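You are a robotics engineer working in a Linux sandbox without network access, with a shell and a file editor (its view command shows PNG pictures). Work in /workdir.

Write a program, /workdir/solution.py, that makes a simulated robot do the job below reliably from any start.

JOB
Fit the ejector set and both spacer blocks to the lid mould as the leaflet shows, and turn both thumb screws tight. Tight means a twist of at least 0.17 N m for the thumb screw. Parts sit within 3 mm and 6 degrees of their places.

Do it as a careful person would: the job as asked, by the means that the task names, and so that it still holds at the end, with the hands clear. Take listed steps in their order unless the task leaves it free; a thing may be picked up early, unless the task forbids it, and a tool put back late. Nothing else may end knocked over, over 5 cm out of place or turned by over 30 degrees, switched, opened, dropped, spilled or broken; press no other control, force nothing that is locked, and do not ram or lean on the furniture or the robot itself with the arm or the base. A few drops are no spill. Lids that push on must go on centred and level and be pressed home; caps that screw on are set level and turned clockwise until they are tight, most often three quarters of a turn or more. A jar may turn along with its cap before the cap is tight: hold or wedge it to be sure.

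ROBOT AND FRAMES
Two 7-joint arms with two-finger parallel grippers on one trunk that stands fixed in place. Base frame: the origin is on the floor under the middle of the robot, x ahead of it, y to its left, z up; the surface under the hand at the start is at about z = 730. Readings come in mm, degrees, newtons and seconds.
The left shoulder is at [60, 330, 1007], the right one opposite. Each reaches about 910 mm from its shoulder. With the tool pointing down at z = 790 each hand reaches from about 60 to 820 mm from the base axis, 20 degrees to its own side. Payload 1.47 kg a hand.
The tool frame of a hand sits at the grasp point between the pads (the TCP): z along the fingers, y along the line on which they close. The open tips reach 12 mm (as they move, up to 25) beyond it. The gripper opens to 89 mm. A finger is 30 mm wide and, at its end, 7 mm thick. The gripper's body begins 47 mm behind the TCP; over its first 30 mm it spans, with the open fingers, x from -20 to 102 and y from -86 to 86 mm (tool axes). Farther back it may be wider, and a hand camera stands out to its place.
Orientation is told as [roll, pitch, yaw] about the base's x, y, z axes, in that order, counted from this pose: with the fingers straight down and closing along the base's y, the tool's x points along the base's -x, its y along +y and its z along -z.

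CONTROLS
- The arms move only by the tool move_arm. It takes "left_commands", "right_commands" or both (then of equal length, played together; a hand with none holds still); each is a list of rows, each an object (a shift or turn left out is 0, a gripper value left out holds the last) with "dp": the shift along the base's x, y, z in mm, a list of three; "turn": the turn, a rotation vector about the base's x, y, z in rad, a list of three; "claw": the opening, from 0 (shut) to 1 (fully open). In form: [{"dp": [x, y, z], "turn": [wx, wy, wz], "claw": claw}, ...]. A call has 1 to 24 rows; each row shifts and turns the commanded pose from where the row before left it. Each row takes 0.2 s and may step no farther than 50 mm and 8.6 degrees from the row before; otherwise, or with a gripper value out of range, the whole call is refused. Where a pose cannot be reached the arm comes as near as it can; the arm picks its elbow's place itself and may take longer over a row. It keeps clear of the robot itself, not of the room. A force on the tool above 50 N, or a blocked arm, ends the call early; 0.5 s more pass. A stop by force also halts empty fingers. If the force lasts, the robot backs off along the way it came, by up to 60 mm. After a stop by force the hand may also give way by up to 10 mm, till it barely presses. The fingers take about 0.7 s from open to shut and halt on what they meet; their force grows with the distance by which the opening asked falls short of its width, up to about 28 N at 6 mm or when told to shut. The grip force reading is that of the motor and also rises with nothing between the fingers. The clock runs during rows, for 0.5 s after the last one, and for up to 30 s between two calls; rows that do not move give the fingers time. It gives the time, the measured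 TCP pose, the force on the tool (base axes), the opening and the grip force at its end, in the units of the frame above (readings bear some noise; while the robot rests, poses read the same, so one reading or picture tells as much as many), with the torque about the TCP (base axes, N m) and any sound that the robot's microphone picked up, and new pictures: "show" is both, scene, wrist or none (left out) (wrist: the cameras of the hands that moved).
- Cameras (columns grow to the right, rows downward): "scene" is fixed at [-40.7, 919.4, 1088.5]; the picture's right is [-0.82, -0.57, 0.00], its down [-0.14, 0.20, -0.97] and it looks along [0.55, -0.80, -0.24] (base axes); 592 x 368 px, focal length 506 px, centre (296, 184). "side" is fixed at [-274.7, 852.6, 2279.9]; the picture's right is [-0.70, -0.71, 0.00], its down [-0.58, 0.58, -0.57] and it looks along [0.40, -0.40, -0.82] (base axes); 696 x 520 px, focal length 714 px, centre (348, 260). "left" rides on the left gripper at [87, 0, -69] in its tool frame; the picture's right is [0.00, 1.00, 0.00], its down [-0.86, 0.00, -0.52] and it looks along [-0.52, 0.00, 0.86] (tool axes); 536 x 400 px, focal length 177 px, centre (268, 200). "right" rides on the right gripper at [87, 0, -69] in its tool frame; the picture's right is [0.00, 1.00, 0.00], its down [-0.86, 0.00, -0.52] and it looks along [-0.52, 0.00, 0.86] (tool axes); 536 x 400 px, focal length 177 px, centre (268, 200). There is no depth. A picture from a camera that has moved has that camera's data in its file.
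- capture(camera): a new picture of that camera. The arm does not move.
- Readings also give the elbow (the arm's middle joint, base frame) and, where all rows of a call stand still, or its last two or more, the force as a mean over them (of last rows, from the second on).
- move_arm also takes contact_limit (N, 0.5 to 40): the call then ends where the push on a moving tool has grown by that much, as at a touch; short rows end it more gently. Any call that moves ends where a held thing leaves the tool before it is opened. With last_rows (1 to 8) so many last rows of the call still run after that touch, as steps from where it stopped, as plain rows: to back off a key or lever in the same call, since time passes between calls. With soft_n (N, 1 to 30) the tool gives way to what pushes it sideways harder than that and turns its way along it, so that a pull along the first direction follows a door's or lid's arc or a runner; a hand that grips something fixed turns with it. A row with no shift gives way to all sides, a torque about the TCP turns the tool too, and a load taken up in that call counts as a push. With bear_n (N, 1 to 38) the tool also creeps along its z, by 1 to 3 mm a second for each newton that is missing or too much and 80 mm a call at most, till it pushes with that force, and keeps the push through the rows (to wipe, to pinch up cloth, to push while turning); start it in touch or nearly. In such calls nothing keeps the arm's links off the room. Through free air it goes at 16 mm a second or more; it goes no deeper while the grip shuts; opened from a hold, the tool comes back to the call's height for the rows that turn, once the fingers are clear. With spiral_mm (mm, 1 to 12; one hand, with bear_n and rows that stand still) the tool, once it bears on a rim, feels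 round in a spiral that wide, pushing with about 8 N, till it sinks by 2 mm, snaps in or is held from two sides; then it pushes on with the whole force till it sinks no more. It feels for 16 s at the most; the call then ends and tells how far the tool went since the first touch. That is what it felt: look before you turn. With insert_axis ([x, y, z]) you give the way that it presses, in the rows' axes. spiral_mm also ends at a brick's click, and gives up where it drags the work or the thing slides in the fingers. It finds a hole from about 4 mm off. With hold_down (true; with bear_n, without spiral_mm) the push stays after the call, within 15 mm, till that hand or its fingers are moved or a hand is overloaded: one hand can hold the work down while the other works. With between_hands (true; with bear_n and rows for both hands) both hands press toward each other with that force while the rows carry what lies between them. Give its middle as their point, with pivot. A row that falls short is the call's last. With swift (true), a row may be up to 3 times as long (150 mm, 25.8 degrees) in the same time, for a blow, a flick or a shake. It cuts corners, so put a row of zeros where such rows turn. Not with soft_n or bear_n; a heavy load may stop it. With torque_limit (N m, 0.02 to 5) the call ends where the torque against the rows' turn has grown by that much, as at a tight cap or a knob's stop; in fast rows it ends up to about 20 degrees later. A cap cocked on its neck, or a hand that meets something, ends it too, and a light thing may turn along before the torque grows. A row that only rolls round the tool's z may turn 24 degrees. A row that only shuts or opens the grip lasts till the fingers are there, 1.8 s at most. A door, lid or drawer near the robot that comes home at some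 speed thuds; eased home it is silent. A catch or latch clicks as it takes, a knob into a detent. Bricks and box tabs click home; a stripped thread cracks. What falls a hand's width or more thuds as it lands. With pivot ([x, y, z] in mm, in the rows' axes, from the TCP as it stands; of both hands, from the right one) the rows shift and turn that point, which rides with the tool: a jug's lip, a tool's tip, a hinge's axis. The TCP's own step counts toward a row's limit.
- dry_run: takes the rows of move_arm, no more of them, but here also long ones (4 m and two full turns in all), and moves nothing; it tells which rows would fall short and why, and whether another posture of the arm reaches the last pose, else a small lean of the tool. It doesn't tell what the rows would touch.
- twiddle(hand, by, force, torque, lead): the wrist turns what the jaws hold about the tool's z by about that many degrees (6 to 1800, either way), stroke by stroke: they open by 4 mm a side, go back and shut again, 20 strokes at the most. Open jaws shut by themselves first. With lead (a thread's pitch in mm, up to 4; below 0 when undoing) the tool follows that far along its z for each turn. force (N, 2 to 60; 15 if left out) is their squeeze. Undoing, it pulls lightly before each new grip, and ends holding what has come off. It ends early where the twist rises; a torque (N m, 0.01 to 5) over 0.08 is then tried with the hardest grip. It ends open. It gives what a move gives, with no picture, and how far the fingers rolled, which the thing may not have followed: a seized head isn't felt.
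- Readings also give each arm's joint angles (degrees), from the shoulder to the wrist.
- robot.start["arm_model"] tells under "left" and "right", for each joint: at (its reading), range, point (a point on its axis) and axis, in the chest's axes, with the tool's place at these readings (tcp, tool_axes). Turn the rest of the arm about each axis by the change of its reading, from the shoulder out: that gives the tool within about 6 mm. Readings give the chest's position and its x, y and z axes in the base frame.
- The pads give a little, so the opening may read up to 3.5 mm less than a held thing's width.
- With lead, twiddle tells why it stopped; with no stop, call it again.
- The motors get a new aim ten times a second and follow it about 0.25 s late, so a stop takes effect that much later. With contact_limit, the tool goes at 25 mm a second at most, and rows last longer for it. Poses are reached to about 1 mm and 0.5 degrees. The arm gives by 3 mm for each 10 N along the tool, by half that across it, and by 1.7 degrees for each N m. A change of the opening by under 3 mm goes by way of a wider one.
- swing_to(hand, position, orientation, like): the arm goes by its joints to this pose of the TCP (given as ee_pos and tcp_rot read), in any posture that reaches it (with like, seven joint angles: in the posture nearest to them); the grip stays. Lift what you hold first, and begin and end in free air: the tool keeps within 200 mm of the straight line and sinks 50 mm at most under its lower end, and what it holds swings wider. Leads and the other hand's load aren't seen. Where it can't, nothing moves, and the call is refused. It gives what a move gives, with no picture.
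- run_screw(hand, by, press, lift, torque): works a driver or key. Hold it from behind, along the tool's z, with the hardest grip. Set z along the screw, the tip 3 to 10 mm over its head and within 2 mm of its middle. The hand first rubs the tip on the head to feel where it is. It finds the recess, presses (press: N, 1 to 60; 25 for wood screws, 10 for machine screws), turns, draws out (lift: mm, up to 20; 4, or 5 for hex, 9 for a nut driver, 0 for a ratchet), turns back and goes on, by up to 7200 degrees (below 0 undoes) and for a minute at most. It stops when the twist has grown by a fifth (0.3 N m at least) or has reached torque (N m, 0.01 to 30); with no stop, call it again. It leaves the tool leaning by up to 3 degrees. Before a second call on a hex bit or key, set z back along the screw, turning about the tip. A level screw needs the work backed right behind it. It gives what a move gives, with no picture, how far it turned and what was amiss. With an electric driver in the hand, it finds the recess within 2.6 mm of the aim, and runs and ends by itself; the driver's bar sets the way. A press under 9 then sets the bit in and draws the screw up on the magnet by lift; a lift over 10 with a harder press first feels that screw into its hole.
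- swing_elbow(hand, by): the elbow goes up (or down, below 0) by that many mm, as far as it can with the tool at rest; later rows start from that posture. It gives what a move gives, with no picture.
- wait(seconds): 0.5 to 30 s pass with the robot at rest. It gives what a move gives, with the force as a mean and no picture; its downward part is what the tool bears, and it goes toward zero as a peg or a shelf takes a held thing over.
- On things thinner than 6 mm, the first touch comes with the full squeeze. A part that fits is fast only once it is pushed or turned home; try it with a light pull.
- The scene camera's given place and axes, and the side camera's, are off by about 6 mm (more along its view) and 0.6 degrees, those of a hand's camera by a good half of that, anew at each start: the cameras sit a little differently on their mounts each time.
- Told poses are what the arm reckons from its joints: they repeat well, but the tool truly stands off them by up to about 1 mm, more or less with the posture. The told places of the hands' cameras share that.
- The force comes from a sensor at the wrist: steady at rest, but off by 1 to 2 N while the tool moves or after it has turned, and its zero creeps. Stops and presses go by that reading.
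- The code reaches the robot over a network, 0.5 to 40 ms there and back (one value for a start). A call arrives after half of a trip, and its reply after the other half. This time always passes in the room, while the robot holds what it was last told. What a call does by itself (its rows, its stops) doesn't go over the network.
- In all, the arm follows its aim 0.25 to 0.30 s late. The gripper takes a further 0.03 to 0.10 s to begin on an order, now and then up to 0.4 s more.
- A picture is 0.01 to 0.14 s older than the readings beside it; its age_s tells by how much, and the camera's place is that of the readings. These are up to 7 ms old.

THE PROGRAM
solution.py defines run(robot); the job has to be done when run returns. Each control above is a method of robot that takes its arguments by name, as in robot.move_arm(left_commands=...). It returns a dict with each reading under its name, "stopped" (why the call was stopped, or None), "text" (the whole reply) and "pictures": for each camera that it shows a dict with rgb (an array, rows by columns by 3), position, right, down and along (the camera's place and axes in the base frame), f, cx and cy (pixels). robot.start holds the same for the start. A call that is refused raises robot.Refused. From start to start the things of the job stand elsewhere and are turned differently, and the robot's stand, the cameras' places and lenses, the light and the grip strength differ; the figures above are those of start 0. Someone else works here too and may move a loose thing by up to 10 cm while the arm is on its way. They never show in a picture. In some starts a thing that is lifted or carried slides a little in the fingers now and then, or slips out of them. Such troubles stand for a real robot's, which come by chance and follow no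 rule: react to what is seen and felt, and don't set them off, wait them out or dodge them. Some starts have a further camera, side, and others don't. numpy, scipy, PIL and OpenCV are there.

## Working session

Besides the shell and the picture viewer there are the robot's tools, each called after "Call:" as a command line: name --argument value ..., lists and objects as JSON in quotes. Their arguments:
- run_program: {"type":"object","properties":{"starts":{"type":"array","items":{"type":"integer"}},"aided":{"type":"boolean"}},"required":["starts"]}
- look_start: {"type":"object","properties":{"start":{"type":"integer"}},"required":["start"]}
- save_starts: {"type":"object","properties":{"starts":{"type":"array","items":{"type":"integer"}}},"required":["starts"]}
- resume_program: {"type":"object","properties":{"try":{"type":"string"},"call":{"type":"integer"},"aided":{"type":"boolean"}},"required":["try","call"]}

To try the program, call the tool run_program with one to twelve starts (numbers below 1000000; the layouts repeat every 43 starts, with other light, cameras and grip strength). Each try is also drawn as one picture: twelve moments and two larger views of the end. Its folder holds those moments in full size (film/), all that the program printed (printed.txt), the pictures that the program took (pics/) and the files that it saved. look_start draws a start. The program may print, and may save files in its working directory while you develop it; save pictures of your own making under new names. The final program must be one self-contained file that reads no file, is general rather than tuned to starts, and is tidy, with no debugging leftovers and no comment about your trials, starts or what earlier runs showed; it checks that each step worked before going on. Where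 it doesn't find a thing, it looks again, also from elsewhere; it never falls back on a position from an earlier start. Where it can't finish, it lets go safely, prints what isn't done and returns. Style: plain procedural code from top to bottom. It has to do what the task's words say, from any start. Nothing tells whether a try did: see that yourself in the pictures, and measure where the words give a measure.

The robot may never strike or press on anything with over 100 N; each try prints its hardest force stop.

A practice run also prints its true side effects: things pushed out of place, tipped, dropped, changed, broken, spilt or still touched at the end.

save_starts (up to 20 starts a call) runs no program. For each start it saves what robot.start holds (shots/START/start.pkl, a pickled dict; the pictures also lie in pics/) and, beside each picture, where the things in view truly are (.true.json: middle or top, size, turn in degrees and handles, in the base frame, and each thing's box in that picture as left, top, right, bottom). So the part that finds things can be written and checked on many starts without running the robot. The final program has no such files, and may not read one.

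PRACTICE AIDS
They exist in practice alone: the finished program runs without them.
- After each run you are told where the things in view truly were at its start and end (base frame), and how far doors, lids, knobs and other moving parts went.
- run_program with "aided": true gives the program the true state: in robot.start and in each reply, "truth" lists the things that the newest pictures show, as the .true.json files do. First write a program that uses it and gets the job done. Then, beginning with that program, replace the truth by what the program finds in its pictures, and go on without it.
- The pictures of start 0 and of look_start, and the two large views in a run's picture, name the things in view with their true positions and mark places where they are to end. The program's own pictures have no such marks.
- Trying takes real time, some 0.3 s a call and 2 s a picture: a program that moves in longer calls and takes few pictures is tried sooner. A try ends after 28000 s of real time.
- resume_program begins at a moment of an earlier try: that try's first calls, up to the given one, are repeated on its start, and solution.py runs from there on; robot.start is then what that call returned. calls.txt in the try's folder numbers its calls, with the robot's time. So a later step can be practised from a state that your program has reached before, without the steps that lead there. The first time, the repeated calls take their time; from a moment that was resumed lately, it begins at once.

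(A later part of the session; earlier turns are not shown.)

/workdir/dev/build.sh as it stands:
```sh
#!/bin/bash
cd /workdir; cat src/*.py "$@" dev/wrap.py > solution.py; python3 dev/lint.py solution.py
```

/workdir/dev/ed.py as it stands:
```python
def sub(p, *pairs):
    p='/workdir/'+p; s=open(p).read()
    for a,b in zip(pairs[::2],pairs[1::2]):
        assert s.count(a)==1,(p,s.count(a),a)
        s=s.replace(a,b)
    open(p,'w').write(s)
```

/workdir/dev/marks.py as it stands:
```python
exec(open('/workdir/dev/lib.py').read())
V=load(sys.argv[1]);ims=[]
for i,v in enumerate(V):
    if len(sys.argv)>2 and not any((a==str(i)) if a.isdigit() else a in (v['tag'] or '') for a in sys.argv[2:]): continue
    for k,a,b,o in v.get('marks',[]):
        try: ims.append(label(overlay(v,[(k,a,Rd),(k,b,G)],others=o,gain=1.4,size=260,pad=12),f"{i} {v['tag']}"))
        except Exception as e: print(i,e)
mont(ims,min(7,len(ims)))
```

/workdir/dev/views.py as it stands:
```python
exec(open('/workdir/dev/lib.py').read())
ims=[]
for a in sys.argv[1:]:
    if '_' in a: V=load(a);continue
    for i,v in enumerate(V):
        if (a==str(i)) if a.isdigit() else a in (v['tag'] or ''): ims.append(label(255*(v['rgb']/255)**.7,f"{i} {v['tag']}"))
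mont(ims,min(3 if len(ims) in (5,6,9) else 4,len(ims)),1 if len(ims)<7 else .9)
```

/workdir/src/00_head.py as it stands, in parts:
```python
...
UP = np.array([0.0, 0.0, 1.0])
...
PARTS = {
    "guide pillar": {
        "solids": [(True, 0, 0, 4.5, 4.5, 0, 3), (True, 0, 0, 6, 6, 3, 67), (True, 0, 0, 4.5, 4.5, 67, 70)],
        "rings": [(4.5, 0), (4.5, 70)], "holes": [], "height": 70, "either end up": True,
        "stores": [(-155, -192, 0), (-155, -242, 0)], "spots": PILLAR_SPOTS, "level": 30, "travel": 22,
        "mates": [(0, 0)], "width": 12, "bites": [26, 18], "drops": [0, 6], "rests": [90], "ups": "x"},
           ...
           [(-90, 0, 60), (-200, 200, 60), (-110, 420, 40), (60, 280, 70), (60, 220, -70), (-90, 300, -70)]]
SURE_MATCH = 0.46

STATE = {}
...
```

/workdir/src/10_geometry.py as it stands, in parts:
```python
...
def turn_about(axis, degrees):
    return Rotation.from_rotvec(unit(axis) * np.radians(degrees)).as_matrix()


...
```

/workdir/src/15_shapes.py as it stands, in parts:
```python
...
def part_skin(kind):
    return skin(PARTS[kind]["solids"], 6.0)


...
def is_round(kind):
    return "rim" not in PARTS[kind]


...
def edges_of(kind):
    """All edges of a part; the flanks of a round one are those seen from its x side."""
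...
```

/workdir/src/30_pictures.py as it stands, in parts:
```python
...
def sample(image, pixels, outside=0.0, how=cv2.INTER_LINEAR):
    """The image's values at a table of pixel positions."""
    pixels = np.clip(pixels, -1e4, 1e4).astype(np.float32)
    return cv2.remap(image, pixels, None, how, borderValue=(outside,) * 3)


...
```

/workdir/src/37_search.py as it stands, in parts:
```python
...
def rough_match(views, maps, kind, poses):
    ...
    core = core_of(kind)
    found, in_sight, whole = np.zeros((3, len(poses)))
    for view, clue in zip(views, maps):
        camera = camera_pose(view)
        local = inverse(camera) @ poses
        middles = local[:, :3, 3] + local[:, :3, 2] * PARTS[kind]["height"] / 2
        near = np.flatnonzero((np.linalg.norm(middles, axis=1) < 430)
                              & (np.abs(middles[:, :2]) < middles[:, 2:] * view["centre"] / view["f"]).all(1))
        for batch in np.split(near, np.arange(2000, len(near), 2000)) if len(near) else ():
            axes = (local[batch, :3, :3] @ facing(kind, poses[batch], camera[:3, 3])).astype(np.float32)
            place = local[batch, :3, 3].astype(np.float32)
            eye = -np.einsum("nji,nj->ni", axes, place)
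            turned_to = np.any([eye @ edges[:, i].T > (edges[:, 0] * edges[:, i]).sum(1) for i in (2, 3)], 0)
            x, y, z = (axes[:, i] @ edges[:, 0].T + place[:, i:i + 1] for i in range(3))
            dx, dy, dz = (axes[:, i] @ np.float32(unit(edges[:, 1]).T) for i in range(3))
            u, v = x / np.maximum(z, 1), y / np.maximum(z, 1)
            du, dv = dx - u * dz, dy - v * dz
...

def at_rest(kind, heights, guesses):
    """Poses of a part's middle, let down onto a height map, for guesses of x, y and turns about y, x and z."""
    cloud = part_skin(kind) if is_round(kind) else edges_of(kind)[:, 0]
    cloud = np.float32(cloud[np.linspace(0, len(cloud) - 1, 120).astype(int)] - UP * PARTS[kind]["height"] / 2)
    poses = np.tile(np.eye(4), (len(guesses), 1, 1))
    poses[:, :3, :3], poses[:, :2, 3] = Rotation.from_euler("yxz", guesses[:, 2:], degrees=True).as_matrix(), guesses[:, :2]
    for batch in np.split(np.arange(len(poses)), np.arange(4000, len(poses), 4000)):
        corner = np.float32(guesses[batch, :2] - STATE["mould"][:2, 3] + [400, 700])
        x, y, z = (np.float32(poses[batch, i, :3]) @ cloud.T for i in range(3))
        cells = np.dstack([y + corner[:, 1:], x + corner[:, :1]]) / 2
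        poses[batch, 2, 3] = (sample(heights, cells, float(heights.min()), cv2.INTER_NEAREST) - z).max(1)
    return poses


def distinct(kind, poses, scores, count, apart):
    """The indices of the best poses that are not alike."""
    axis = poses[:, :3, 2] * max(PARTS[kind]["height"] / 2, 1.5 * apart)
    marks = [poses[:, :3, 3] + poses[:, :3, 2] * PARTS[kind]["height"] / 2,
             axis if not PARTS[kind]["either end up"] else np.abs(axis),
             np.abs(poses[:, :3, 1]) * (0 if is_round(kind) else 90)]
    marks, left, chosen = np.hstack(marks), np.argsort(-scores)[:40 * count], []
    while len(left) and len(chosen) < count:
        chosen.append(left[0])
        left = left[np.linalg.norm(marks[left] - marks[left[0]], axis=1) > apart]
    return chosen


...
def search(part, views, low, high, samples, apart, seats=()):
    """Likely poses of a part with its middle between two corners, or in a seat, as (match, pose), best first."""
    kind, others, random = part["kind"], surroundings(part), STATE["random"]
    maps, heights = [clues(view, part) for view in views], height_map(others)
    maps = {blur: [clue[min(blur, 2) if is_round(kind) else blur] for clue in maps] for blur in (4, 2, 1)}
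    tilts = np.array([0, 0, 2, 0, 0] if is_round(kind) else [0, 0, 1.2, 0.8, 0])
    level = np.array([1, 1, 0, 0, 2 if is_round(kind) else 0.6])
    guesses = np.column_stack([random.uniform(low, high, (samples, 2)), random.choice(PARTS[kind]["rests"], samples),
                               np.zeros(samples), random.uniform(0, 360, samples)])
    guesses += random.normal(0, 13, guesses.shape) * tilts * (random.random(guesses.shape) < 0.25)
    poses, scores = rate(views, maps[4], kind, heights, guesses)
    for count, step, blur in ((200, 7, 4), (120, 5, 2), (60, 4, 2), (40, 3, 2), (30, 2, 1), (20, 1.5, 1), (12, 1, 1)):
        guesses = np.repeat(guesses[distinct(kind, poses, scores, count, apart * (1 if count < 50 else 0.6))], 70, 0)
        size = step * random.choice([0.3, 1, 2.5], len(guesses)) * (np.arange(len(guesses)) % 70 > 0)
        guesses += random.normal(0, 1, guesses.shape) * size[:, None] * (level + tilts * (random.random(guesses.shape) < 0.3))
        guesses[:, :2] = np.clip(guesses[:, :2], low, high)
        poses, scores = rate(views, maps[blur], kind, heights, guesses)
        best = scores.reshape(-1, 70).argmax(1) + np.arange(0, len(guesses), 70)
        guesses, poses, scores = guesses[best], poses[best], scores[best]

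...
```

```bash
cd /workdir && python3 - <<'EOF'
import sys;sys.path.insert(0,'dev')
from ed import sub
s=open('src/37_search.py').read()
a=s.index('def at_rest');b=s.index('def distinct')
s=s[:a]+'''def rests_on(kind, heights, guesses):
    """For guesses of x, y and turns about y, x and z: a part's axes, and how high each of its points holds its middle."""
    axes = Rotation.from_euler("yxz", guesses[:, 2:], degrees=True).as_matrix()
    corner = np.float32(guesses[:, :2] - STATE["mould"][:2, 3] + [400, 700])
    x, y, z = (np.float32(axes[:, i]) @ bearing_points(kind).T for i in range(3))
    cells = np.dstack([y + corner[:, 1:], x + corner[:, :1]]) / 2
    return axes, sample(heights, cells, float(heights.min()), cv2.INTER_NEAREST) - z


@functools.cache
def bearing_points(kind):
    cloud = part_skin(kind) if is_round(kind) else edges_of(kind)[:, 0]
    return np.float32(cloud[np.linspace(0, len(cloud) - 1, 120).astype(int)] - UP * PARTS[kind]["height"] / 2)


def in_batches(rows, size):
    return [rows[first:first + size] for first in range(0, len(rows), size)]


def at_rest(kind, heights, guesses):
    """The poses of a part's middle for some guesses, let down onto a height map."""
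    poses = np.tile(np.eye(4), (len(guesses), 1, 1))
    for batch in in_batches(np.arange(len(poses)), 4000):
        poses[batch, :3, :3], holds = rests_on(kind, heights, guesses[batch])
        poses[batch, :3, 3] = np.column_stack([guesses[batch, :2], holds.max(1)])
    return poses


def dropped_anyhow(kind, heights, low, high):
    """500 guesses of a part that has come down between two corners and has tipped as far as it can."""
    random, count = STATE["random"], 500
    rest = random.choice(PARTS[kind]["rests"])
    guesses = random.uniform([*low, rest, 0, 0], [*high, rest, 0, 360], (count, 5))
    fine, coarse = (np.append(0, np.outer(steps, (1, -1))) for steps in ((2, 4, 6, 9, 13, 18, 25, 35), (7, 14, 24)))
    tips = np.array(list(itertools.product(fine, [0]) if is_round(kind) else itertools.product(coarse, fine)))
    lifts = np.float32(np.tan(np.radians(tips)) * [-1, 1] @ turn_about([0, 1, 0], rest)[:2] @ bearing_points(kind).T)
    holds = rests_on(kind, heights, guesses)[1].T.copy()
    guesses[:, 2:4] += tips[np.argmin([(holds - lift[:, None]).max(0) for lift in lifts], 0)]
    return guesses


'''+s[b:]
open('src/37_search.py','w').write(s)
sub('src/37_search.py','''    guesses = np.column_stack([random.uniform(low, high, (samples, 2)), random.choice(PARTS[kind]["rests"], samples),
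                               np.zeros(samples), random.uniform(0, 360, samples)])
    guesses += random.normal(0, 13, guesses.shape) * tilts * (random.random(guesses.shape) < 0.25)
''','''    guesses = np.concatenate([dropped_anyhow(kind, heights, low, high) for _ in range(samples // 500)])
    guesses += random.normal(0, 13, guesses.shape) * tilts * (random.random(guesses.shape) < 0.1)
''','for batch in np.split(near, np.arange(2000, len(near), 2000)) if len(near) else ():','for batch in in_batches(near, 2000):',
'((200, 7, 4), (120, 5, 2),','((400, 7, 4), (200, 7, 4), (120, 5, 2),')
EOF
(python3 dev/tsearch.py 5 011_start28:2,3 011_start37:2 010_start7:8 > /tmp/a.txt &  python3 dev/tsearch.py 4 011_start36:2,3 011_start30:0,6 011_start29:6 >/tmp/b.txt; wait); cat /tmp/a.txt /tmp/b.txt
```

```text
011_start28 2 spacer block 0.62/2 0.45/284 | 0.62/2 0.43/266 | 0.62/2 0.45/279 | 0.62/2 0.45/285 | 0.62/2 0.44/283 73s
011_start28 3 spacer block 0.70/3 0.36/7 | 0.70/3 0.38/5 | 0.70/3 0.36/7 | 0.70/3 0.36/7 | 0.70/3 0.36/7 30s
011_start37 2 spacer block 0.55/1 0.40/284 | 0.55/1 0.41/273 | 0.55/1 0.40/170 | 0.55/1 0.40/173 | 0.55/1 0.37/257 72s
011_start36 2 spacer block 0.48/1 0.35/340 | 0.48/0 0.38/156 | 0.48/0 0.39/147 | 0.48/1 0.38/275 56s
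011_start36 3 spacer block 0.29/340 0.28/340 | 0.32/322 0.29/340 | 0.40/338 0.28/332 | 0.40/338 0.39/342 22s
011_start30 0 spacer block 0.68/0 0.58/1 | 0.68/0 0.58/1 | 0.68/0 0.58/1 | 0.68/0 0.58/1 62s
011_start30 6 spring sleeve 0.52/0 0.40/3 | 0.53/0 0.39/3 | 0.53/0 0.40/4 | 0.52/0 0.40/3 49s
011_start29 6 spring sleeve 0.59/1 0.45/2 | 0.59/1 0.44/2 | 0.57/1 0.44/2 | 0.57/1 0.44/2 34sTraceback (most recent call last):
  File "/workdir/dev/tsearch.py", line 13, in <module>
    lo,hi,n_,ap,se=S['args'];res=search(part,views,lo,np.maximum(lo,np.minimum(hi,STATE['mould'][:2,3]+TABLE_AREA[1])),250000 if n_>50000 else 30000,ap,se)
                                 ~~~~~~^^^^^^^^^^^^^^^^^^^^^^^^^^^^^^^^^^^^^^^^^^^^^^^^^^^^^^^^^^^^^^^^^^^^^^^^^^^^^^^^^^^^^^^^^^^^^^^^^^^^^^^^^^^^^^^^^^^^
  File "/workdir/src/37_search.py", line 210, in search
    results += [best_of(seat, 1.05) for seat in seats]
                ~~~~~~~^^^^^^^^^^^^
  File "/workdir/src/37_search.py", line 201, in best_of
    rough = rough_match(views, maps[1], kind, choices)
  File "/workdir/src/37_search.py", line 70, in rough_match
    middles = local[:, :3, 3] + local[:, :3, 2] * PARTS[kind]["height"] / 2
              ~~~~~^^^^^^^^^^
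IndexError: too many indices for array: array is 2-dimensional, but 3 were indexed
```

```bash
cd /workdir && sed -i 's/SURE_MATCH = 0.46/SURE_MATCH = 0.5/' src/00_head.py && dev/build.sh && rm -rf runs/00[4-8]_*
```

```text
(no output)
```

Call:
run_program --starts '[1,29,28,37,41,2,36]' --aided true

```text
start 1: the program ran to its end; ended at 1285 s after 573 calls; force stops 0; side effects: none; picture: runs/012_start1/film.png
truly, at the start (base frame, mm): pin plate middle [548.0, 325.0, 756.0], turned -90.0 degrees; back plate middle [548.0, -215.0, 756.0], turned -90.0 degrees; guide pillar middle [343.0, -137.0, 777.0], turned -90.0 degrees; spring sleeve middle [357.0, 52.0, 752.0], turned -80.0 degrees; spacer block middle [437.0, 302.0, 766.0], turned 89.0 degrees; guide pillar middle [343.0, -187.0, 777.0], turned -90.0 degrees; spring sleeve middle [256.0, -262.0, 742.0], turned 106.0 degrees; spacer block middle [438.0, -215.0, 766.0], turned -88.0 degrees; ejector pin middle [343.0, 394.0, 778.0], turned -90.0 degrees; ejector pin middle [343.0, 348.0, 778.0], turned -90.0 degrees; ejector pin middle [343.0, 302.0, 778.0], turned -90.0 degrees; ejector pin middle [343.0, 256.0, 778.0], turned -90.0 degrees; thumb screw middle [343.0, -239.0, 768.0], turned -90.0 degrees; thumb screw middle [343.0, -293.0, 768.0], turned -90.0 degrees; lid mould middle [498.0, 55.0, 774.0], turned -90.0 degrees; mould kit board middle [458.0, 55.0, 748.0], turned -90.0 degrees
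truly, at the end (base frame, mm): pin plate middle [498.0, 55.0, 819.0], turned -91.0 degrees; back plate middle [498.0, 55.0, 829.0], turned -91.0 degrees; guide pillar middle [499.0, 133.0, 807.0], turned -76.0 degrees; spring sleeve middle [499.0, 134.0, 804.0], turned -137.0 degrees; spacer block middle [560.0, 55.0, 818.0], turned 90.0 degrees; guide pillar middle [497.0, -23.0, 807.0], turned -84.0 degrees; spacer block middle [436.0, 56.0, 818.0], turned -90.0 degrees; ejector pin middle [473.0, 103.0, 788.0], turned -136.0 degrees; ejector pin middle [472.0, 8.0, 788.0], turned -135.0 degrees; ejector pin middle [525.0, 103.0, 788.0], turned -128.0 degrees; ejector pin middle [523.0, 7.0, 788.0], turned -107.0 degrees; thumb screw middle [499.0, 93.0, 838.0], turned 89.0 degrees; thumb screw middle [497.0, 17.0, 838.0], turned -63.0 degrees
the spring sleeve left the fingers; trying again
the thumb screw left the fingers; trying again

start 29: the program ran to its end; ended at 1081 s after 495 calls; force stops 0; side effects: none; picture: runs/012_start29/film.png
truly, at the start (base frame, mm): pin plate middle [598.0, 225.0, 756.0], turned -90.0 degrees; back plate middle [598.0, -315.0, 756.0], turned -90.0 degrees; guide pillar middle [393.0, -237.0, 777.0], turned -90.0 degrees; spring sleeve middle [514.0, -196.0, 752.0], turned 166.0 degrees; spacer block middle [478.0, 180.0, 766.0], turned 91.0 degrees; guide pillar middle [393.0, -287.0, 777.0], turned -90.0 degrees; spring sleeve middle [309.0, 103.0, 742.0], turned -76.0 degrees; spacer block middle [460.0, -390.0, 766.0], turned 80.0 degrees; ejector pin middle [393.0, 294.0, 778.0], turned -90.0 degrees; ejector pin middle [393.0, 248.0, 778.0], turned -90.0 degrees; ejector pin middle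 [393.0, 202.0, 778.0], turned -90.0 degrees; ejector pin middle [393.0, 156.0, 778.0], turned -90.0 degrees; thumb screw middle [393.0, -339.0, 768.0], turned -90.0 degrees; thumb screw middle [393.0, -393.0, 768.0], turned -90.0 degrees; lid mould middle [548.0, -45.0, 774.0], turned -90.0 degrees; mould kit board middle [508.0, -45.0, 748.0], turned -90.0 degrees
truly, at the end (base frame, mm): pin plate middle [549.0, -45.0, 819.0], turned -91.0 degrees; back plate middle [548.0, -45.0, 829.0], turned -91.0 degrees; guide pillar middle [549.0, 33.0, 807.0], turned -76.0 degrees; spring sleeve middle [549.0, 33.0, 804.0], turned 93.0 degrees; spacer block middle [610.0, -45.0, 818.0], turned 90.0 degrees; guide pillar middle [547.0, -123.0, 807.0], turned -61.0 degrees; spring sleeve middle [548.0, -123.0, 804.0], turned 168.0 degrees; spacer block middle [486.0, -45.0, 818.0], turned 90.0 degrees; ejector pin middle [523.0, 3.0, 788.0], turned -122.0 degrees; ejector pin middle [522.0, -92.0, 788.0], turned -146.0 degrees; ejector pin middle [575.0, 3.0, 788.0], turned -105.0 degrees; ejector pin middle [573.0, -93.0, 788.0], turned -110.0 degrees; thumb screw middle [549.0, -7.0, 838.0], turned 93.0 degrees; thumb screw middle [548.0, -83.0, 838.0], turned 104.0 degrees; reject base with a missing corner middle [220.0, 660.0, 861.0], turned 98.0 degrees; ribbed case lid middle [70.0, 690.0, 864.0], turned -7.0 degrees

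start 28: the program ran to its end; ended at 3362 s after 1509 calls; force stops 0; side effects: none; picture: runs/012_start28/film.png
truly, at the start (base frame, mm): pin plate middle [598.0, 275.0, 756.0], turned -90.0 degrees; back plate middle [598.0, -265.0, 756.0], turned -90.0 degrees; guide pillar middle [393.0, -187.0, 777.0], turned -90.0 degrees; spring sleeve middle [406.0, 21.0, 752.0], turned 11.0 degrees; spacer block middle [347.0, 77.0, 766.0], turned -99.0 degrees; guide pillar middle [393.0, -237.0, 777.0], turned -90.0 degrees; spring sleeve middle [444.0, 185.0, 752.0], turned -103.0 degrees; spacer block middle [418.0, -448.0, 764.0], turned -159.0 degrees; ejector pin middle [393.0, 344.0, 778.0], turned -90.0 degrees; ejector pin middle [393.0, 298.0, 778.0], turned -90.0 degrees; ejector pin middle [393.0, 252.0, 778.0], turned -90.0 degrees; ejector pin middle [393.0, 206.0, 778.0], turned -90.0 degrees; thumb screw middle [393.0, -289.0, 768.0], turned -90.0 degrees; thumb screw middle [393.0, -343.0, 768.0], turned -90.0 degrees; reject base with a missing corner middle [220.0, 710.0, 861.0], turned 98.0 degrees; marker pen middle [209.0, 930.0, 859.0], turned -15.0 degrees
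truly, at the end (base frame, mm): pin plate middle [598.0, 275.0, 756.0], turned -90.0 degrees; back plate middle [598.0, -265.0, 756.0], turned -90.0 degrees; guide pillar middle [420.0, -141.0, 777.0], turned -100.0 degrees; spring sleeve middle [406.0, 21.0, 752.0], turned 11.0 degrees; spacer block middle [347.0, 77.0, 766.0], turned -99.0 degrees; guide pillar middle [393.0, -237.0, 777.0], turned -90.0 degrees; spring sleeve middle [444.0, 185.0, 752.0], turned -103.0 degrees; spacer block middle [418.0, -448.0, 764.0], turned -159.0 degrees; ejector pin middle [393.0, 344.0, 778.0], turned -90.0 degrees; ejector pin middle [393.0, 298.0, 778.0], turned -90.0 degrees; ejector pin middle [393.0, 252.0, 778.0], turned -90.0 degrees; ejector pin middle [393.0, 206.0, 778.0], turned -90.0 degrees; thumb screw middle [393.0, -289.0, 768.0], turned -90.0 degrees; thumb screw middle [393.0, -343.0, 768.0], turned -90.0 degrees; reject base with a missing corner middle [220.0, 710.0, 861.0], turned 98.0 degrees
the guide pillar left the fingers; trying again
there is no way to take the guide pillar; trying again
there is no way to take the guide pillar; trying again
there is no way to take the guide pillar; trying again
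there is no way to take the guide pillar; trying again
there is no way to take the guide pillar; trying again
there is no way to take the guide pillar; trying again
there is no way to take the guide pillar; trying again
there is no way to take the guide pillar; trying again
there is no way to take the guide pillar; trying again
Stopping: a guide pillar could not be fitted. Not fitted: guide pillar, guide pillar, spring sleeve, spring sleeve, pin plate, ejector pin, ejector pin, ejector pin, ejector pin, back plate, thumb screw, thumb screw, spacer block, spacer block.

start 37: the program ran to its end; ended at 1688 s after 1042 calls; force stops 0; side effects: none; picture: runs/012_start37/film.png
truly, at the start (base frame, mm): pin plate middle [548.0, 275.0, 756.0], turned -90.0 degrees; back plate middle [548.0, -265.0, 756.0], turned -90.0 degrees; guide pillar middle [343.0, -187.0, 777.0], turned -90.0 degrees; spring sleeve middle [342.0, 171.0, 752.0], turned -33.0 degrees; spacer block middle [447.0, 229.0, 766.0], turned -80.0 degrees; guide pillar middle [343.0, -237.0, 777.0], turned -90.0 degrees; spring sleeve middle [370.0, 104.0, 752.0], turned -75.0 degrees; spacer block middle [395.0, -477.0, 741.0], turned 7.0 degrees; ejector pin middle [343.0, 344.0, 778.0], turned -90.0 degrees; ejector pin middle [343.0, 298.0, 778.0], turned -90.0 degrees; ejector pin middle [343.0, 252.0, 778.0], turned -90.0 degrees; ejector pin middle [343.0, 206.0, 778.0], turned -90.0 degrees; thumb screw middle [343.0, -289.0, 768.0], turned -90.0 degrees; thumb screw middle [343.0, -343.0, 768.0], turned -90.0 degrees; lid mould middle [498.0, 5.0, 774.0], turned -90.0 degrees; mould kit board middle [458.0, 5.0, 748.0], turned -90.0 degrees
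truly, at the end (base frame, mm): pin plate middle [499.0, 4.0, 819.0], turned -91.0 degrees; back plate middle [499.0, 4.0, 829.0], turned -91.0 degrees; guide pillar middle [499.0, 83.0, 807.0], turned -75.0 degrees; spring sleeve middle [498.0, -74.0, 804.0], turned 38.0 degrees; spacer block middle [560.0, 4.0, 818.0], turned -90.0 degrees; guide pillar middle [498.0, -73.0, 807.0], turned -75.0 degrees; spring sleeve middle [499.0, 83.0, 804.0], turned -10.0 degrees; spacer block middle [437.0, 5.0, 818.0], turned 90.0 degrees; ejector pin middle [473.0, 52.0, 788.0], turned -124.0 degrees; ejector pin middle [473.0, -44.0, 788.0], turned -135.0 degrees; ejector pin middle [525.0, 52.0, 788.0], turned -105.0 degrees; ejector pin middle [524.0, -44.0, 788.0], turned -105.0 degrees; thumb screw middle [499.0, 42.0, 838.0], turned 93.0 degrees; thumb screw middle [499.0, -34.0, 838.0], turned 75.0 degrees; reject base with a missing corner middle [170.0, 710.0, 861.0], turned 98.0 degrees
the spring sleeve is not where it was; trying again
the spacer block does not go on; trying again
the spacer block does not go on; trying again
the spacer block does not go on; trying again
the spacer block left the fingers; trying again
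the spacer block left the fingers; trying again

start 41: the program ran to its end; ended at 1019 s after 474 calls; force stops 0; side effects: none; picture: runs/012_start41/film.png
truly, at the start (base frame, mm): pin plate middle [498.0, 325.0, 756.0], turned -90.0 degrees; back plate middle [498.0, -215.0, 756.0], turned -90.0 degrees; guide pillar middle [293.0, -137.0, 777.0], turned -90.0 degrees; spring sleeve middle [223.0, 32.0, 740.0], turned -97.0 degrees; spacer block middle [226.0, 414.0, 754.0], turned -90.0 degrees; guide pillar middle [293.0, -187.0, 777.0], turned -90.0 degrees; spring sleeve middle [333.0, 9.0, 752.0], turned 28.0 degrees; spacer block middle [350.0, -286.0, 766.0], turned 85.0 degrees; ejector pin middle [293.0, 394.0, 778.0], turned -90.0 degrees; ejector pin middle [293.0, 348.0, 778.0], turned -90.0 degrees; ejector pin middle [293.0, 302.0, 778.0], turned -90.0 degrees; ejector pin middle [293.0, 256.0, 778.0], turned -90.0 degrees; thumb screw middle [293.0, -239.0, 768.0], turned -90.0 degrees; thumb screw middle [293.0, -293.0, 768.0], turned -90.0 degrees; lid mould middle [448.0, 55.0, 774.0], turned -90.0 degrees; mould kit board middle [408.0, 55.0, 748.0], turned -90.0 degrees
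truly, at the end (base frame, mm): pin plate middle [448.0, 55.0, 819.0], turned -91.0 degrees; back plate middle [448.0, 55.0, 829.0], turned -91.0 degrees; guide pillar middle [449.0, 133.0, 807.0], turned -88.0 degrees; spring sleeve middle [447.0, -23.0, 804.0], turned -148.0 degrees; spacer block middle [386.0, 55.0, 818.0], turned 90.0 degrees; guide pillar middle [447.0, -23.0, 807.0], turned -75.0 degrees; spring sleeve middle [449.0, 133.0, 804.0], turned 8.0 degrees; spacer block middle [510.0, 56.0, 818.0], turned 90.0 degrees; ejector pin middle [423.0, 104.0, 788.0], turned -136.0 degrees; ejector pin middle [421.0, 8.0, 788.0], turned -136.0 degrees; ejector pin middle [475.0, 103.0, 788.0], turned -126.0 degrees; ejector pin middle [474.0, 7.0, 788.0], turned -123.0 degrees; thumb screw middle [449.0, 93.0, 838.0], turned 108.0 degrees; thumb screw middle [447.0, 17.0, 838.0], turned 93.0 degrees; reject base with a missing corner middle [120.0, 760.0, 861.0], turned 98.0 degrees

start 2: the program ran to its end; ended at 991 s after 470 calls; force stops 0; side effects: none; picture: runs/012_start2/film.png
truly, at the start (base frame, mm): pin plate middle [498.0, 275.0, 756.0], turned -90.0 degrees; back plate middle [498.0, -265.0, 756.0], turned -90.0 degrees; guide pillar middle [293.0, -187.0, 777.0], turned -90.0 degrees; spring sleeve middle [240.0, 352.0, 752.0], turned -113.0 degrees; spacer block middle [388.0, 275.0, 766.0], turned -92.0 degrees; guide pillar middle [293.0, -237.0, 777.0], turned -90.0 degrees; spring sleeve middle [258.0, -76.0, 752.0], turned 21.0 degrees; spacer block middle [419.0, -370.0, 766.0], turned 85.0 degrees; ejector pin middle [293.0, 344.0, 778.0], turned -90.0 degrees; ejector pin middle [293.0, 298.0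, 778.0], turned -90.0 degrees; ejector pin middle [293.0, 252.0, 778.0], turned -90.0 degrees; ejector pin middle [293.0, 206.0, 778.0], turned -90.0 degrees; thumb screw middle [293.0, -289.0, 768.0], turned -90.0 degrees; thumb screw middle [293.0, -343.0, 768.0], turned -90.0 degrees; lid mould middle [448.0, 5.0, 774.0], turned -90.0 degrees; mould kit board middle [408.0, 5.0, 748.0], turned -90.0 degrees
truly, at the end (base frame, mm): pin plate middle [447.0, 5.0, 819.0], turned -90.0 degrees; back plate middle [446.0, 5.0, 829.0], turned -90.0 degrees; guide pillar middle [447.0, 83.0, 807.0], turned -75.0 degrees; spring sleeve middle [447.0, -73.0, 804.0], turned -128.0 degrees; spacer block middle [510.0, 5.0, 818.0], turned -90.0 degrees; guide pillar middle [447.0, -73.0, 807.0], turned -75.0 degrees; spring sleeve middle [448.0, 83.0, 804.0], turned 51.0 degrees; spacer block middle [386.0, 5.0, 818.0], turned -90.0 degrees; ejector pin middle [422.0, 52.0, 788.0], turned -109.0 degrees; ejector pin middle [421.0, -43.0, 788.0], turned -120.0 degrees; ejector pin middle [474.0, 53.0, 788.0], turned -86.0 degrees; ejector pin middle [474.0, -43.0, 788.0], turned -105.0 degrees; thumb screw middle [447.0, 43.0, 838.0], turned 92.0 degrees; thumb screw middle [447.0, -33.0, 838.0], turned 112.0 degrees; reject base with a missing corner middle [120.0, 710.0, 861.0], turned 98.0 degrees

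start 36: the program ran to its end; ended at 994 s after 471 calls; force stops 0; side effects: none; picture: runs/012_start36/film.png
truly, at the start (base frame, mm): pin plate middle [698.0, 225.0, 756.0], turned -90.0 degrees; back plate middle [698.0, -315.0, 756.0], turned -90.0 degrees; guide pillar middle [493.0, -237.0, 777.0], turned -90.0 degrees; spring sleeve middle [414.0, 313.0, 740.0], turned 123.0 degrees; spacer block middle [507.0, 383.0, 766.0], turned -10.0 degrees; guide pillar middle [493.0, -287.0, 777.0], turned -90.0 degrees; spring sleeve middle [452.0, 92.0, 752.0], turned -63.0 degrees; spacer block middle [610.0, -308.0, 766.0], turned -92.0 degrees; ejector pin middle [493.0, 294.0, 778.0], turned -90.0 degrees; ejector pin middle [493.0, 248.0, 778.0], turned -90.0 degrees; ejector pin middle [493.0, 202.0, 778.0], turned -90.0 degrees; ejector pin middle [493.0, 156.0, 778.0], turned -90.0 degrees; thumb screw middle [493.0, -339.0, 768.0], turned -90.0 degrees; thumb screw middle [493.0, -393.0, 768.0], turned -90.0 degrees; lid mould middle [648.0, -45.0, 774.0], turned -90.0 degrees; mould kit board middle [608.0, -45.0, 748.0], turned -90.0 degrees
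truly, at the end (base frame, mm): pin plate middle [648.0, -44.0, 819.0], turned -91.0 degrees; back plate middle [648.0, -45.0, 829.0], turned -91.0 degrees; guide pillar middle [649.0, 34.0, 807.0], turned -76.0 degrees; spring sleeve middle [648.0, -124.0, 804.0], turned 82.0 degrees; spacer block middle [586.0, -45.0, 818.0], turned -90.0 degrees; guide pillar middle [647.0, -123.0, 807.0], turned -76.0 degrees; spring sleeve middle [649.0, 34.0, 804.0], turned -54.0 degrees; spacer block middle [711.0, -44.0, 818.0], turned -90.0 degrees; ejector pin middle [623.0, 4.0, 788.0], turned -122.0 degrees; ejector pin middle [621.0, -92.0, 788.0], turned -136.0 degrees; ejector pin middle [675.0, 3.0, 788.0], turned -105.0 degrees; ejector pin middle [673.0, -93.0, 788.0], turned -108.0 degrees; thumb screw middle [649.0, -6.0, 838.0], turned 94.0 degrees; thumb screw middle [647.0, -82.0, 838.0], turned 106.0 degrees; reject base with a missing corner middle [320.0, 660.0, 861.0], turned 98.0 degrees; ribbed case lid middle [170.0, 690.0, 864.0], turned -7.0 degrees
```

```bash
cd /workdir && dev/sum.py 012 1 37 | cut -c1-400 | grep -v ejepin; dev/sum.py 012 29 41 2 36| grep -E "^---|sprsle|spablo|real|e[2-9]" | cut -c1-200; dev/sum.py 012 28 | head -6 | cut -c1-700
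```

```text
--- runs/012_start1
 cal 0.08 cal 0.09 [S0 0.71/1/1.0 0.62/0/1.0] [s1 0.72/1/1.0 0.32/15/-0.0] [S2 0.62/0/1.0 0.43/261/-0.2] [s3 0.61/1/1.0 0.36/16/0.0] [S4 0.62/0/1.0 0.59/2/-0.0] [s5 0.69/0/1.0 0.38/2/-0.0] [S6 0.61/1/0.0 0.38/2/0.0] [s7 0.69/2/-0.0 0.43/1/0.0]
109 guipil: P1.55r c0.79 h[0.79] e1 pu-0.08 c0.76
132 guipil: P0.51r c0.86 h[0.84] e1 pu-0.13 c0.8
152 sprsle: P2.49l c0.71
   165 ## the spring sleeve left the fingers; trying again
      [S8 0.54/0/1.0 0.35/2/0.0] [s9 0.67/1/1.0 0.34/1/0.0] P3.2l c0.66 h[0.68] e1 pu-0.07 c0.63 c0.57
207 sprsle: P15.77l P16.85r c0.79 h[0.89] e1 pu-0.81 pr0.42 c0.8 c0.81
240 pinpla: P1.81l c0.7 h[0.72] e1 pu0.48 c0.65 c0.56 c0.71
375 bacpla: P5.38r c0.76 h[0.8] e1 pu-0.91 pr0.24 c0.79
405 thuscr: P1.45r c0.74 h[0.72] e1 pu0.21 TW TW pr0.24 c0.76 c0.75
434 thuscr: P0.78r c0.74
   445 ## the thumb screw left the fingers; trying again
      [S10 0.33/5/0.4 0.32/14/0.7] [s11 0.51/1/0.0 0.34/5/0.4] P30.0- P6.47r c0.69 h[0.5] P11.53l c0.52 h[0.67] e1 pu0.6 P1.11l c0.78 TW TW pr0.37 c0.76 c0.64
526 spablo: P0.82l c0.75 h[0.77] e1 pu-1.07 c0.75
548 spablo: P1.3r c0.81 h[0.75] e1 pu0.14 c0.8
   real 1374.09 cpu 232.29
--- runs/012_start37
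 cal 0.11 cal 0.06 [S0 0.66/0/1.0 0.55/1/0.0] [s1 0.66/0/1.0 0.31/7/1.0] [S2 0.55/1/0.0 0.37/293/0.0] [s3 0.62/0/0.0 0.53/9/0.0] [S4 0.70/0/1.0 0.61/0/1.0] [s5 0.75/0/1.0 0.40/2/-0.0] [S6 0.62/0/1.0 0.36/224/0.0] [s7 0.71/0/1.0 0.35/2/0.0]
108 guipil: P1.22r c0.79 h[0.76] e1 pu0.27 c0.81
130 guipil: P0.18r c0.83 h[0.77] e1 pu0.04 c0.7
152 sprsle: P1.94l c0.15
   159 ## the spring sleeve is not where it was; trying again
      [S8 0.66/0/1.0 0.41/2/0.0] [s9 0.74/0/1.0 0.40/3/0.0] P2.2l c0.86 h[0.52] e1 pu-0.25 c0.67 c0.68
201 sprsle: P8.77l c0.88 h[0.71] e1 pu-0.02 c0.71 c0.52
223 pinpla: P2.02l c0.77 h[0.75] e1 pu0.25 c0.7 c0.5 c0.8
354 bacpla: P4.85r c0.76 h[0.85] e1 pu-0.75 pr0.04 c0.75
383 thuscr: P1.12r c0.74 h[0.73] e1 pu0.48 TW TW pr0.04 c0.74 c0.7
410 thuscr: P0.45r c0.76 h[0.73] e1 pu0.55 TW TW pr0.14 c0.76 c0.71
438 spablo: P0.86l c0.83 h[0.84] e1 pu-0.63 c0.81
463 spablo: P30.0- P30.0- P17.56r c0.58 h[0.76] P12.37r c0.72 h[0.34]/slide6.0 e37
   645 ## the spacer block does not go on; trying again
      h[0.32]/slide3.5 P1.03r c0.37 h[0.3]/slide3.5 e25
   793 ## the spacer block does not go on; trying again
      h[0.3]/slide2.5 P1.03r c0.38 h[0.28]/slide3.0 e24
   940 ## the spacer block does not go on; trying again
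      h[0.34]/slide2.5 P1.33l c0.36
   960 ## the spacer block left the fingers; trying again
      [S10 0.68/0/1.0 0.32/15/0.0] [s11 0.69/0/1.0 0.33/5/1.0] P1.15l c0.66
   995 ## the spacer block left the fingers; trying again
      [S12 0.72/0/1.0 0.34/16/-0.0] [s13 0.69/0/1.0 0.32/20/1.0] P1.16l c0.71 h[0.78] e1 pu-0.26 c0.7
   real 1689.23 cpu 144.88
--- runs/012_start29
157 sprsle: P3.28r c0.8 h[0.79] e1 pu0.08 c0.75 c0.55
180 sprsle: P14.41r c0.71 h[0.89] e5 pu32.95 pu33.14 pu34.63 pr-0.02 c0.76 c0.77
276 ejepin: P0.8l c0.73 h[0.81]/slide2.5 e1 pu-2.06 pr0.25 c0.87
443 spablo: P2.17l c0.75 h[0.84] e1 pu-0.24 c0.78
468 spablo: P0.87r c0.75 h[0.83] e1 pu-0.04 c0.81
   real 1193.65 cpu 145.74
--- runs/012_start41
155 sprsle: P2.62l c0.77 h[0.63] e1 pu-0.15 c0.65 c0.6
177 sprsle: P8.55l c0.73 h[0.81] e1 pu-1.92 pr0.02 c0.67 c0.47
423 spablo: P1.34r c0.76 h[0.77] e1 pu0.07 c0.84
447 spablo: P6.71l c0.67 h[0.79] e1 pu-0.2 c0.83
   real 1091.57 cpu 88.36
--- runs/012_start2
151 sprsle: P3.28l c0.84 h[0.52] e1 pu-0.24 c0.68 c0.71
175 sprsle: P8.21l c0.63 h[0.82] e1 pu0.37 c0.78 c0.64
383 thuscr: P2.21r c0.74 h[0.74] e2 pu0.61 TW TW pr0.48 c0.79 c0.71
417 spablo: P1.02l c0.71 h[0.85] e2 pu-0.17 c0.84
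441 spablo: P1.19r c0.78 h[0.86] e1 pu-0.18 c0.8
   real 1077.54 cpu 86.71
--- runs/012_start36
153 sprsle: P3.07l c0.74 h[0.48] e1 pu0.02 c0.62 c0.67
178 sprsle: P9.03l c0.76 h[0.61] e1 pu-0.14 c0.57 c0.52
307 ejepin: P1.17l c0.72 h[0.66]/slide2.5 e1 pu-2.65 pr0.22 c0.89
418 spablo: P6.89r c0.83 h[0.74] e2 pu0.07 c0.83
442 spablo: P1.04l c0.7 h[0.83] e1 pu-0.29 c0.71
   real 1056.5 cpu 89.03
--- runs/012_start28
 cal 0.09 cal 0.08 [S0 0.61/0/1.0 0.60/2/1.0] [s1 0.64/0/1.0 0.33/17/1.0] [S2 0.61/2/1.0 0.43/285/0.2] [s3 0.69/2/1.0 0.39/11/1.0] [S4 0.72/0/1.0 0.68/0/1.0] [s5 0.73/0/1.0 0.39/2/-0.0] [S6 0.68/0/1.0 0.37/1/-0.0] [s7 0.70/0/1.0 0.32/2/0.0]
108 guipil: P1.21r c0.79
   121 ## the guide pillar left the fingers; trying again
      [S8 0.30/312/0.6 0.29/94/0.0] [s9 0.36/298/-0.0 0.36/293/0.0] [s10 0.25/100/0.0 0.25/97/0.0] [s11 0.21/22/0.0 0.21/24/0.0] [S12 0.42/223/0.0 0.42/235/0.0] [s13 0.38/232/0.0 0.34/224/0.0] [s14 0.37/226/0.0 0.35/222/0.0] [S15 0.34/311/0.0 0.27/155/0.0] [s16 0.19/323/0.0 0.18/315/0.0] [s17 0.23/153/0.0 0.22/163/0.0] [s18 0.24/131/-0.0 0.23/162/0.0] P30.0- P30.0-
   280 ## there is no way to take the guide pillar; trying again
```

```bash
cd /workdir && grep -n "view.*spacer" runs/012_start37/log.txt | sed -n 4,11p | cut -c1-100; grep "^plan spacer" runs/012_start37/log.txt | sed -n 4,5p; python3 dev/marks.py 012_start37 $(grep "view.*spacer" runs/012_start37/log.txt | sed -n 4,10p | awk '{print $2}')
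```

```text
688:   view 84 hover spacer block ([395.0, -477.0, 741.0], 7.0, 90)
698:   view 85 held spacer block ([427.0, -385.0, 853.0], 64.0, 90)
710:   view 86 hover spacer block ([429.0, -385.0, 837.0], -131.0, 90)
722:   view 87 held spacer block ([436.0, 35.0, 849.0], 90.0, 1)
915:   view 88 held spacer block ([443.0, -216.0, 783.0], -60.0, 1)
928:   view 89 hover spacer block ([443.0, -215.0, 766.0], -60.0, 0)
939:   view 90 held spacer block ([435.0, 34.0, 849.0], 90.0, 0)
1096:   view 91 held spacer block ([442.0, -215.0, 782.0], -60.0, 0)
plan spacer block 17.56 ('right', 48, 62, 0, [20.0, 6.9, 24.0], [(187, [4.0, -30.0, 0.0]), (180, [0.0, 60.0, -0.0])])
plan spacer block 12.37 ('right', 22, 46, 0, [0.0, -14.0, 45.4], [(90, [60.0, 0.0, -0.0]), (270, [30.0, -0.0, 0.0])])
```

View /workdir/dev/a.png

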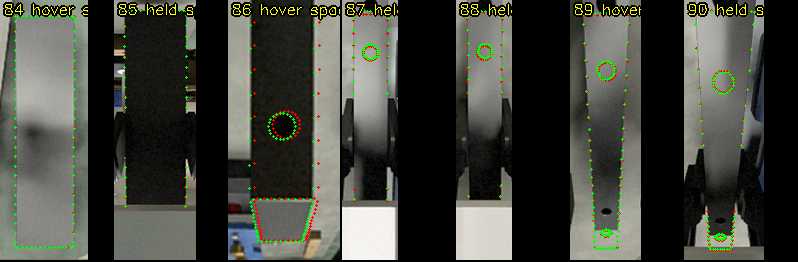

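```bash
cd /workdir && sed -n 708,728p runs/012_start37/log.txt | cut -c1-210;  python3 dev/views.py 012_start37 86 87 89
```

```text
486 1029s take_hold/travel/go r [427.5, -407.2, 1013.4] [-0.2, -59.7, 90.0] F [0.3, 0.1, 0.2] M [0.01, 0.01, 0.04] w 45.4 0.1
487 1030s pick_up/take_hold/look r [427.2, -406.7, 1012.8] [-0.3, -59.7, 90.1] F [0.2, 0.0, 0.4] M [-0.04, 0.01, 0.02] w 45.4 0.1
   view 86 hover spacer block ([429.0, -385.0, 837.0], -131.0, 90)
confirm spacer block 0.72 [1.6, 1.25, -0.12] turn 0.28
488 1031s pick_up/take_hold/go r [428.5, -405.5, 1002.5] [0.3, -60.1, 89.6] F [0.1, 0.1, -0.6] M [0.06, 0.0, 0.02] w 45.4 0.0
489 1036s pick_up/take_hold/go r [428.5, -405.8, 906.1] [0.4, -60.1, 89.5] F [-0.4, 0.3, 0.3] M [-0.05, -0.02, -0.06] w 45.4 0.1
490 1041s pick_up/take_hold/go r [428.7, -405.6, 822.1] [0.3, -60.1, 89.6] F [-0.1, -0.2, 0.0] M [0.02, -0.01, -0.01] w 45.4 0.0
491 1043s pick_up/take_hold/set_opening r [428.8, -405.7, 822.3] [0.3, -60.1, 89.6] F [0.2, -0.2, -0.0] M [0.0, -0.02, 0.0] w 22.1 23.0
492 1044s fit_once/pick_up/shift r [428.7, -405.4, 853.5] [0.2, -60.1, 89.7] F [-0.7, 0.1, 1.3] M [-0.02, 0.04, 0.0] w 22.1 10.5
493 1045s fit_once/travel/go r [428.3, -405.2, 882.1] [0.4, -59.9, 89.5] F [0.1, 0.3, -5.3] M [-0.12, -0.01, 0.01] w 22.1 22.2
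494 1049s fit_once/travel/go r [431.6, -186.2, 886.2] [-44.7, 1.7, -177.9] F [-0.3, -1.2, -4.6] M [-0.03, -0.03, -0.02] w 22.1 23.1
495 1053s fit_once/travel/go r [435.8, 19.5, 888.2] [0.5, 30.0, -89.7] F [0.9, -1.0, -4.9] M [0.04, 0.1, 0.07] w 22.1 22.9
496 1053s fit_once/travel/go r [435.9, 19.0, 870.4] [-0.2, 30.1, -90.1] F [0.7, -1.0, -5.1] M [0.03, 0.08, 0.06] w 22.1 23.2
497 1054s fit_once/check_hold/look r [435.8, 18.7, 870.3] [-0.2, 30.1, -90.2] F [0.8, -1.2, -5.1] M [0.08, 0.1, 0.07] w 22.1 22.6
   view 87 held spacer block ([436.0, 35.0, 849.0], 90.0, 1)
hold 0.26 0.27 6.0 [0.34] [0.02, 2.15, 0.27] 2.15
498 1056s engage/line_up/go r [435.3, 18.0, 856.7] [0.2, 27.6, -90.0] F [-0.3, -0.1, -5.1] M [-0.09, -0.02, 0.0] w 22.1 22.6
499 1057s line_up/nudge/shift r [436.3, 19.0, 854.0] [0.2, 27.7, -90.0] F [0.3, 0.0, -5.3] M [-0.06, 0.04, 0.02] w 22.1 22.8
500 1058s line_up/nudge/shift r [435.3, 18.8, 854.4] [0.3, 27.7, -90.0] F [-0.2, -0.1, -5.3] M [-0.06, -0.02, -0.01] w 22.1 22.6
501 1059s fit_once/engage/shift r [435.9, 19.6, 853.8] [0.3, 27.9, -90.0] F [0.2, 0.1, -3.6] M [0.04, -0.01, -0.02] w 22.1 22.7 stopped in row 4 (right hand): the force on the tool changed by as muc
engage [0.0, 0.0, 0.0] [-0.32, -0.97, -0.15] depth -1.98 True
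```

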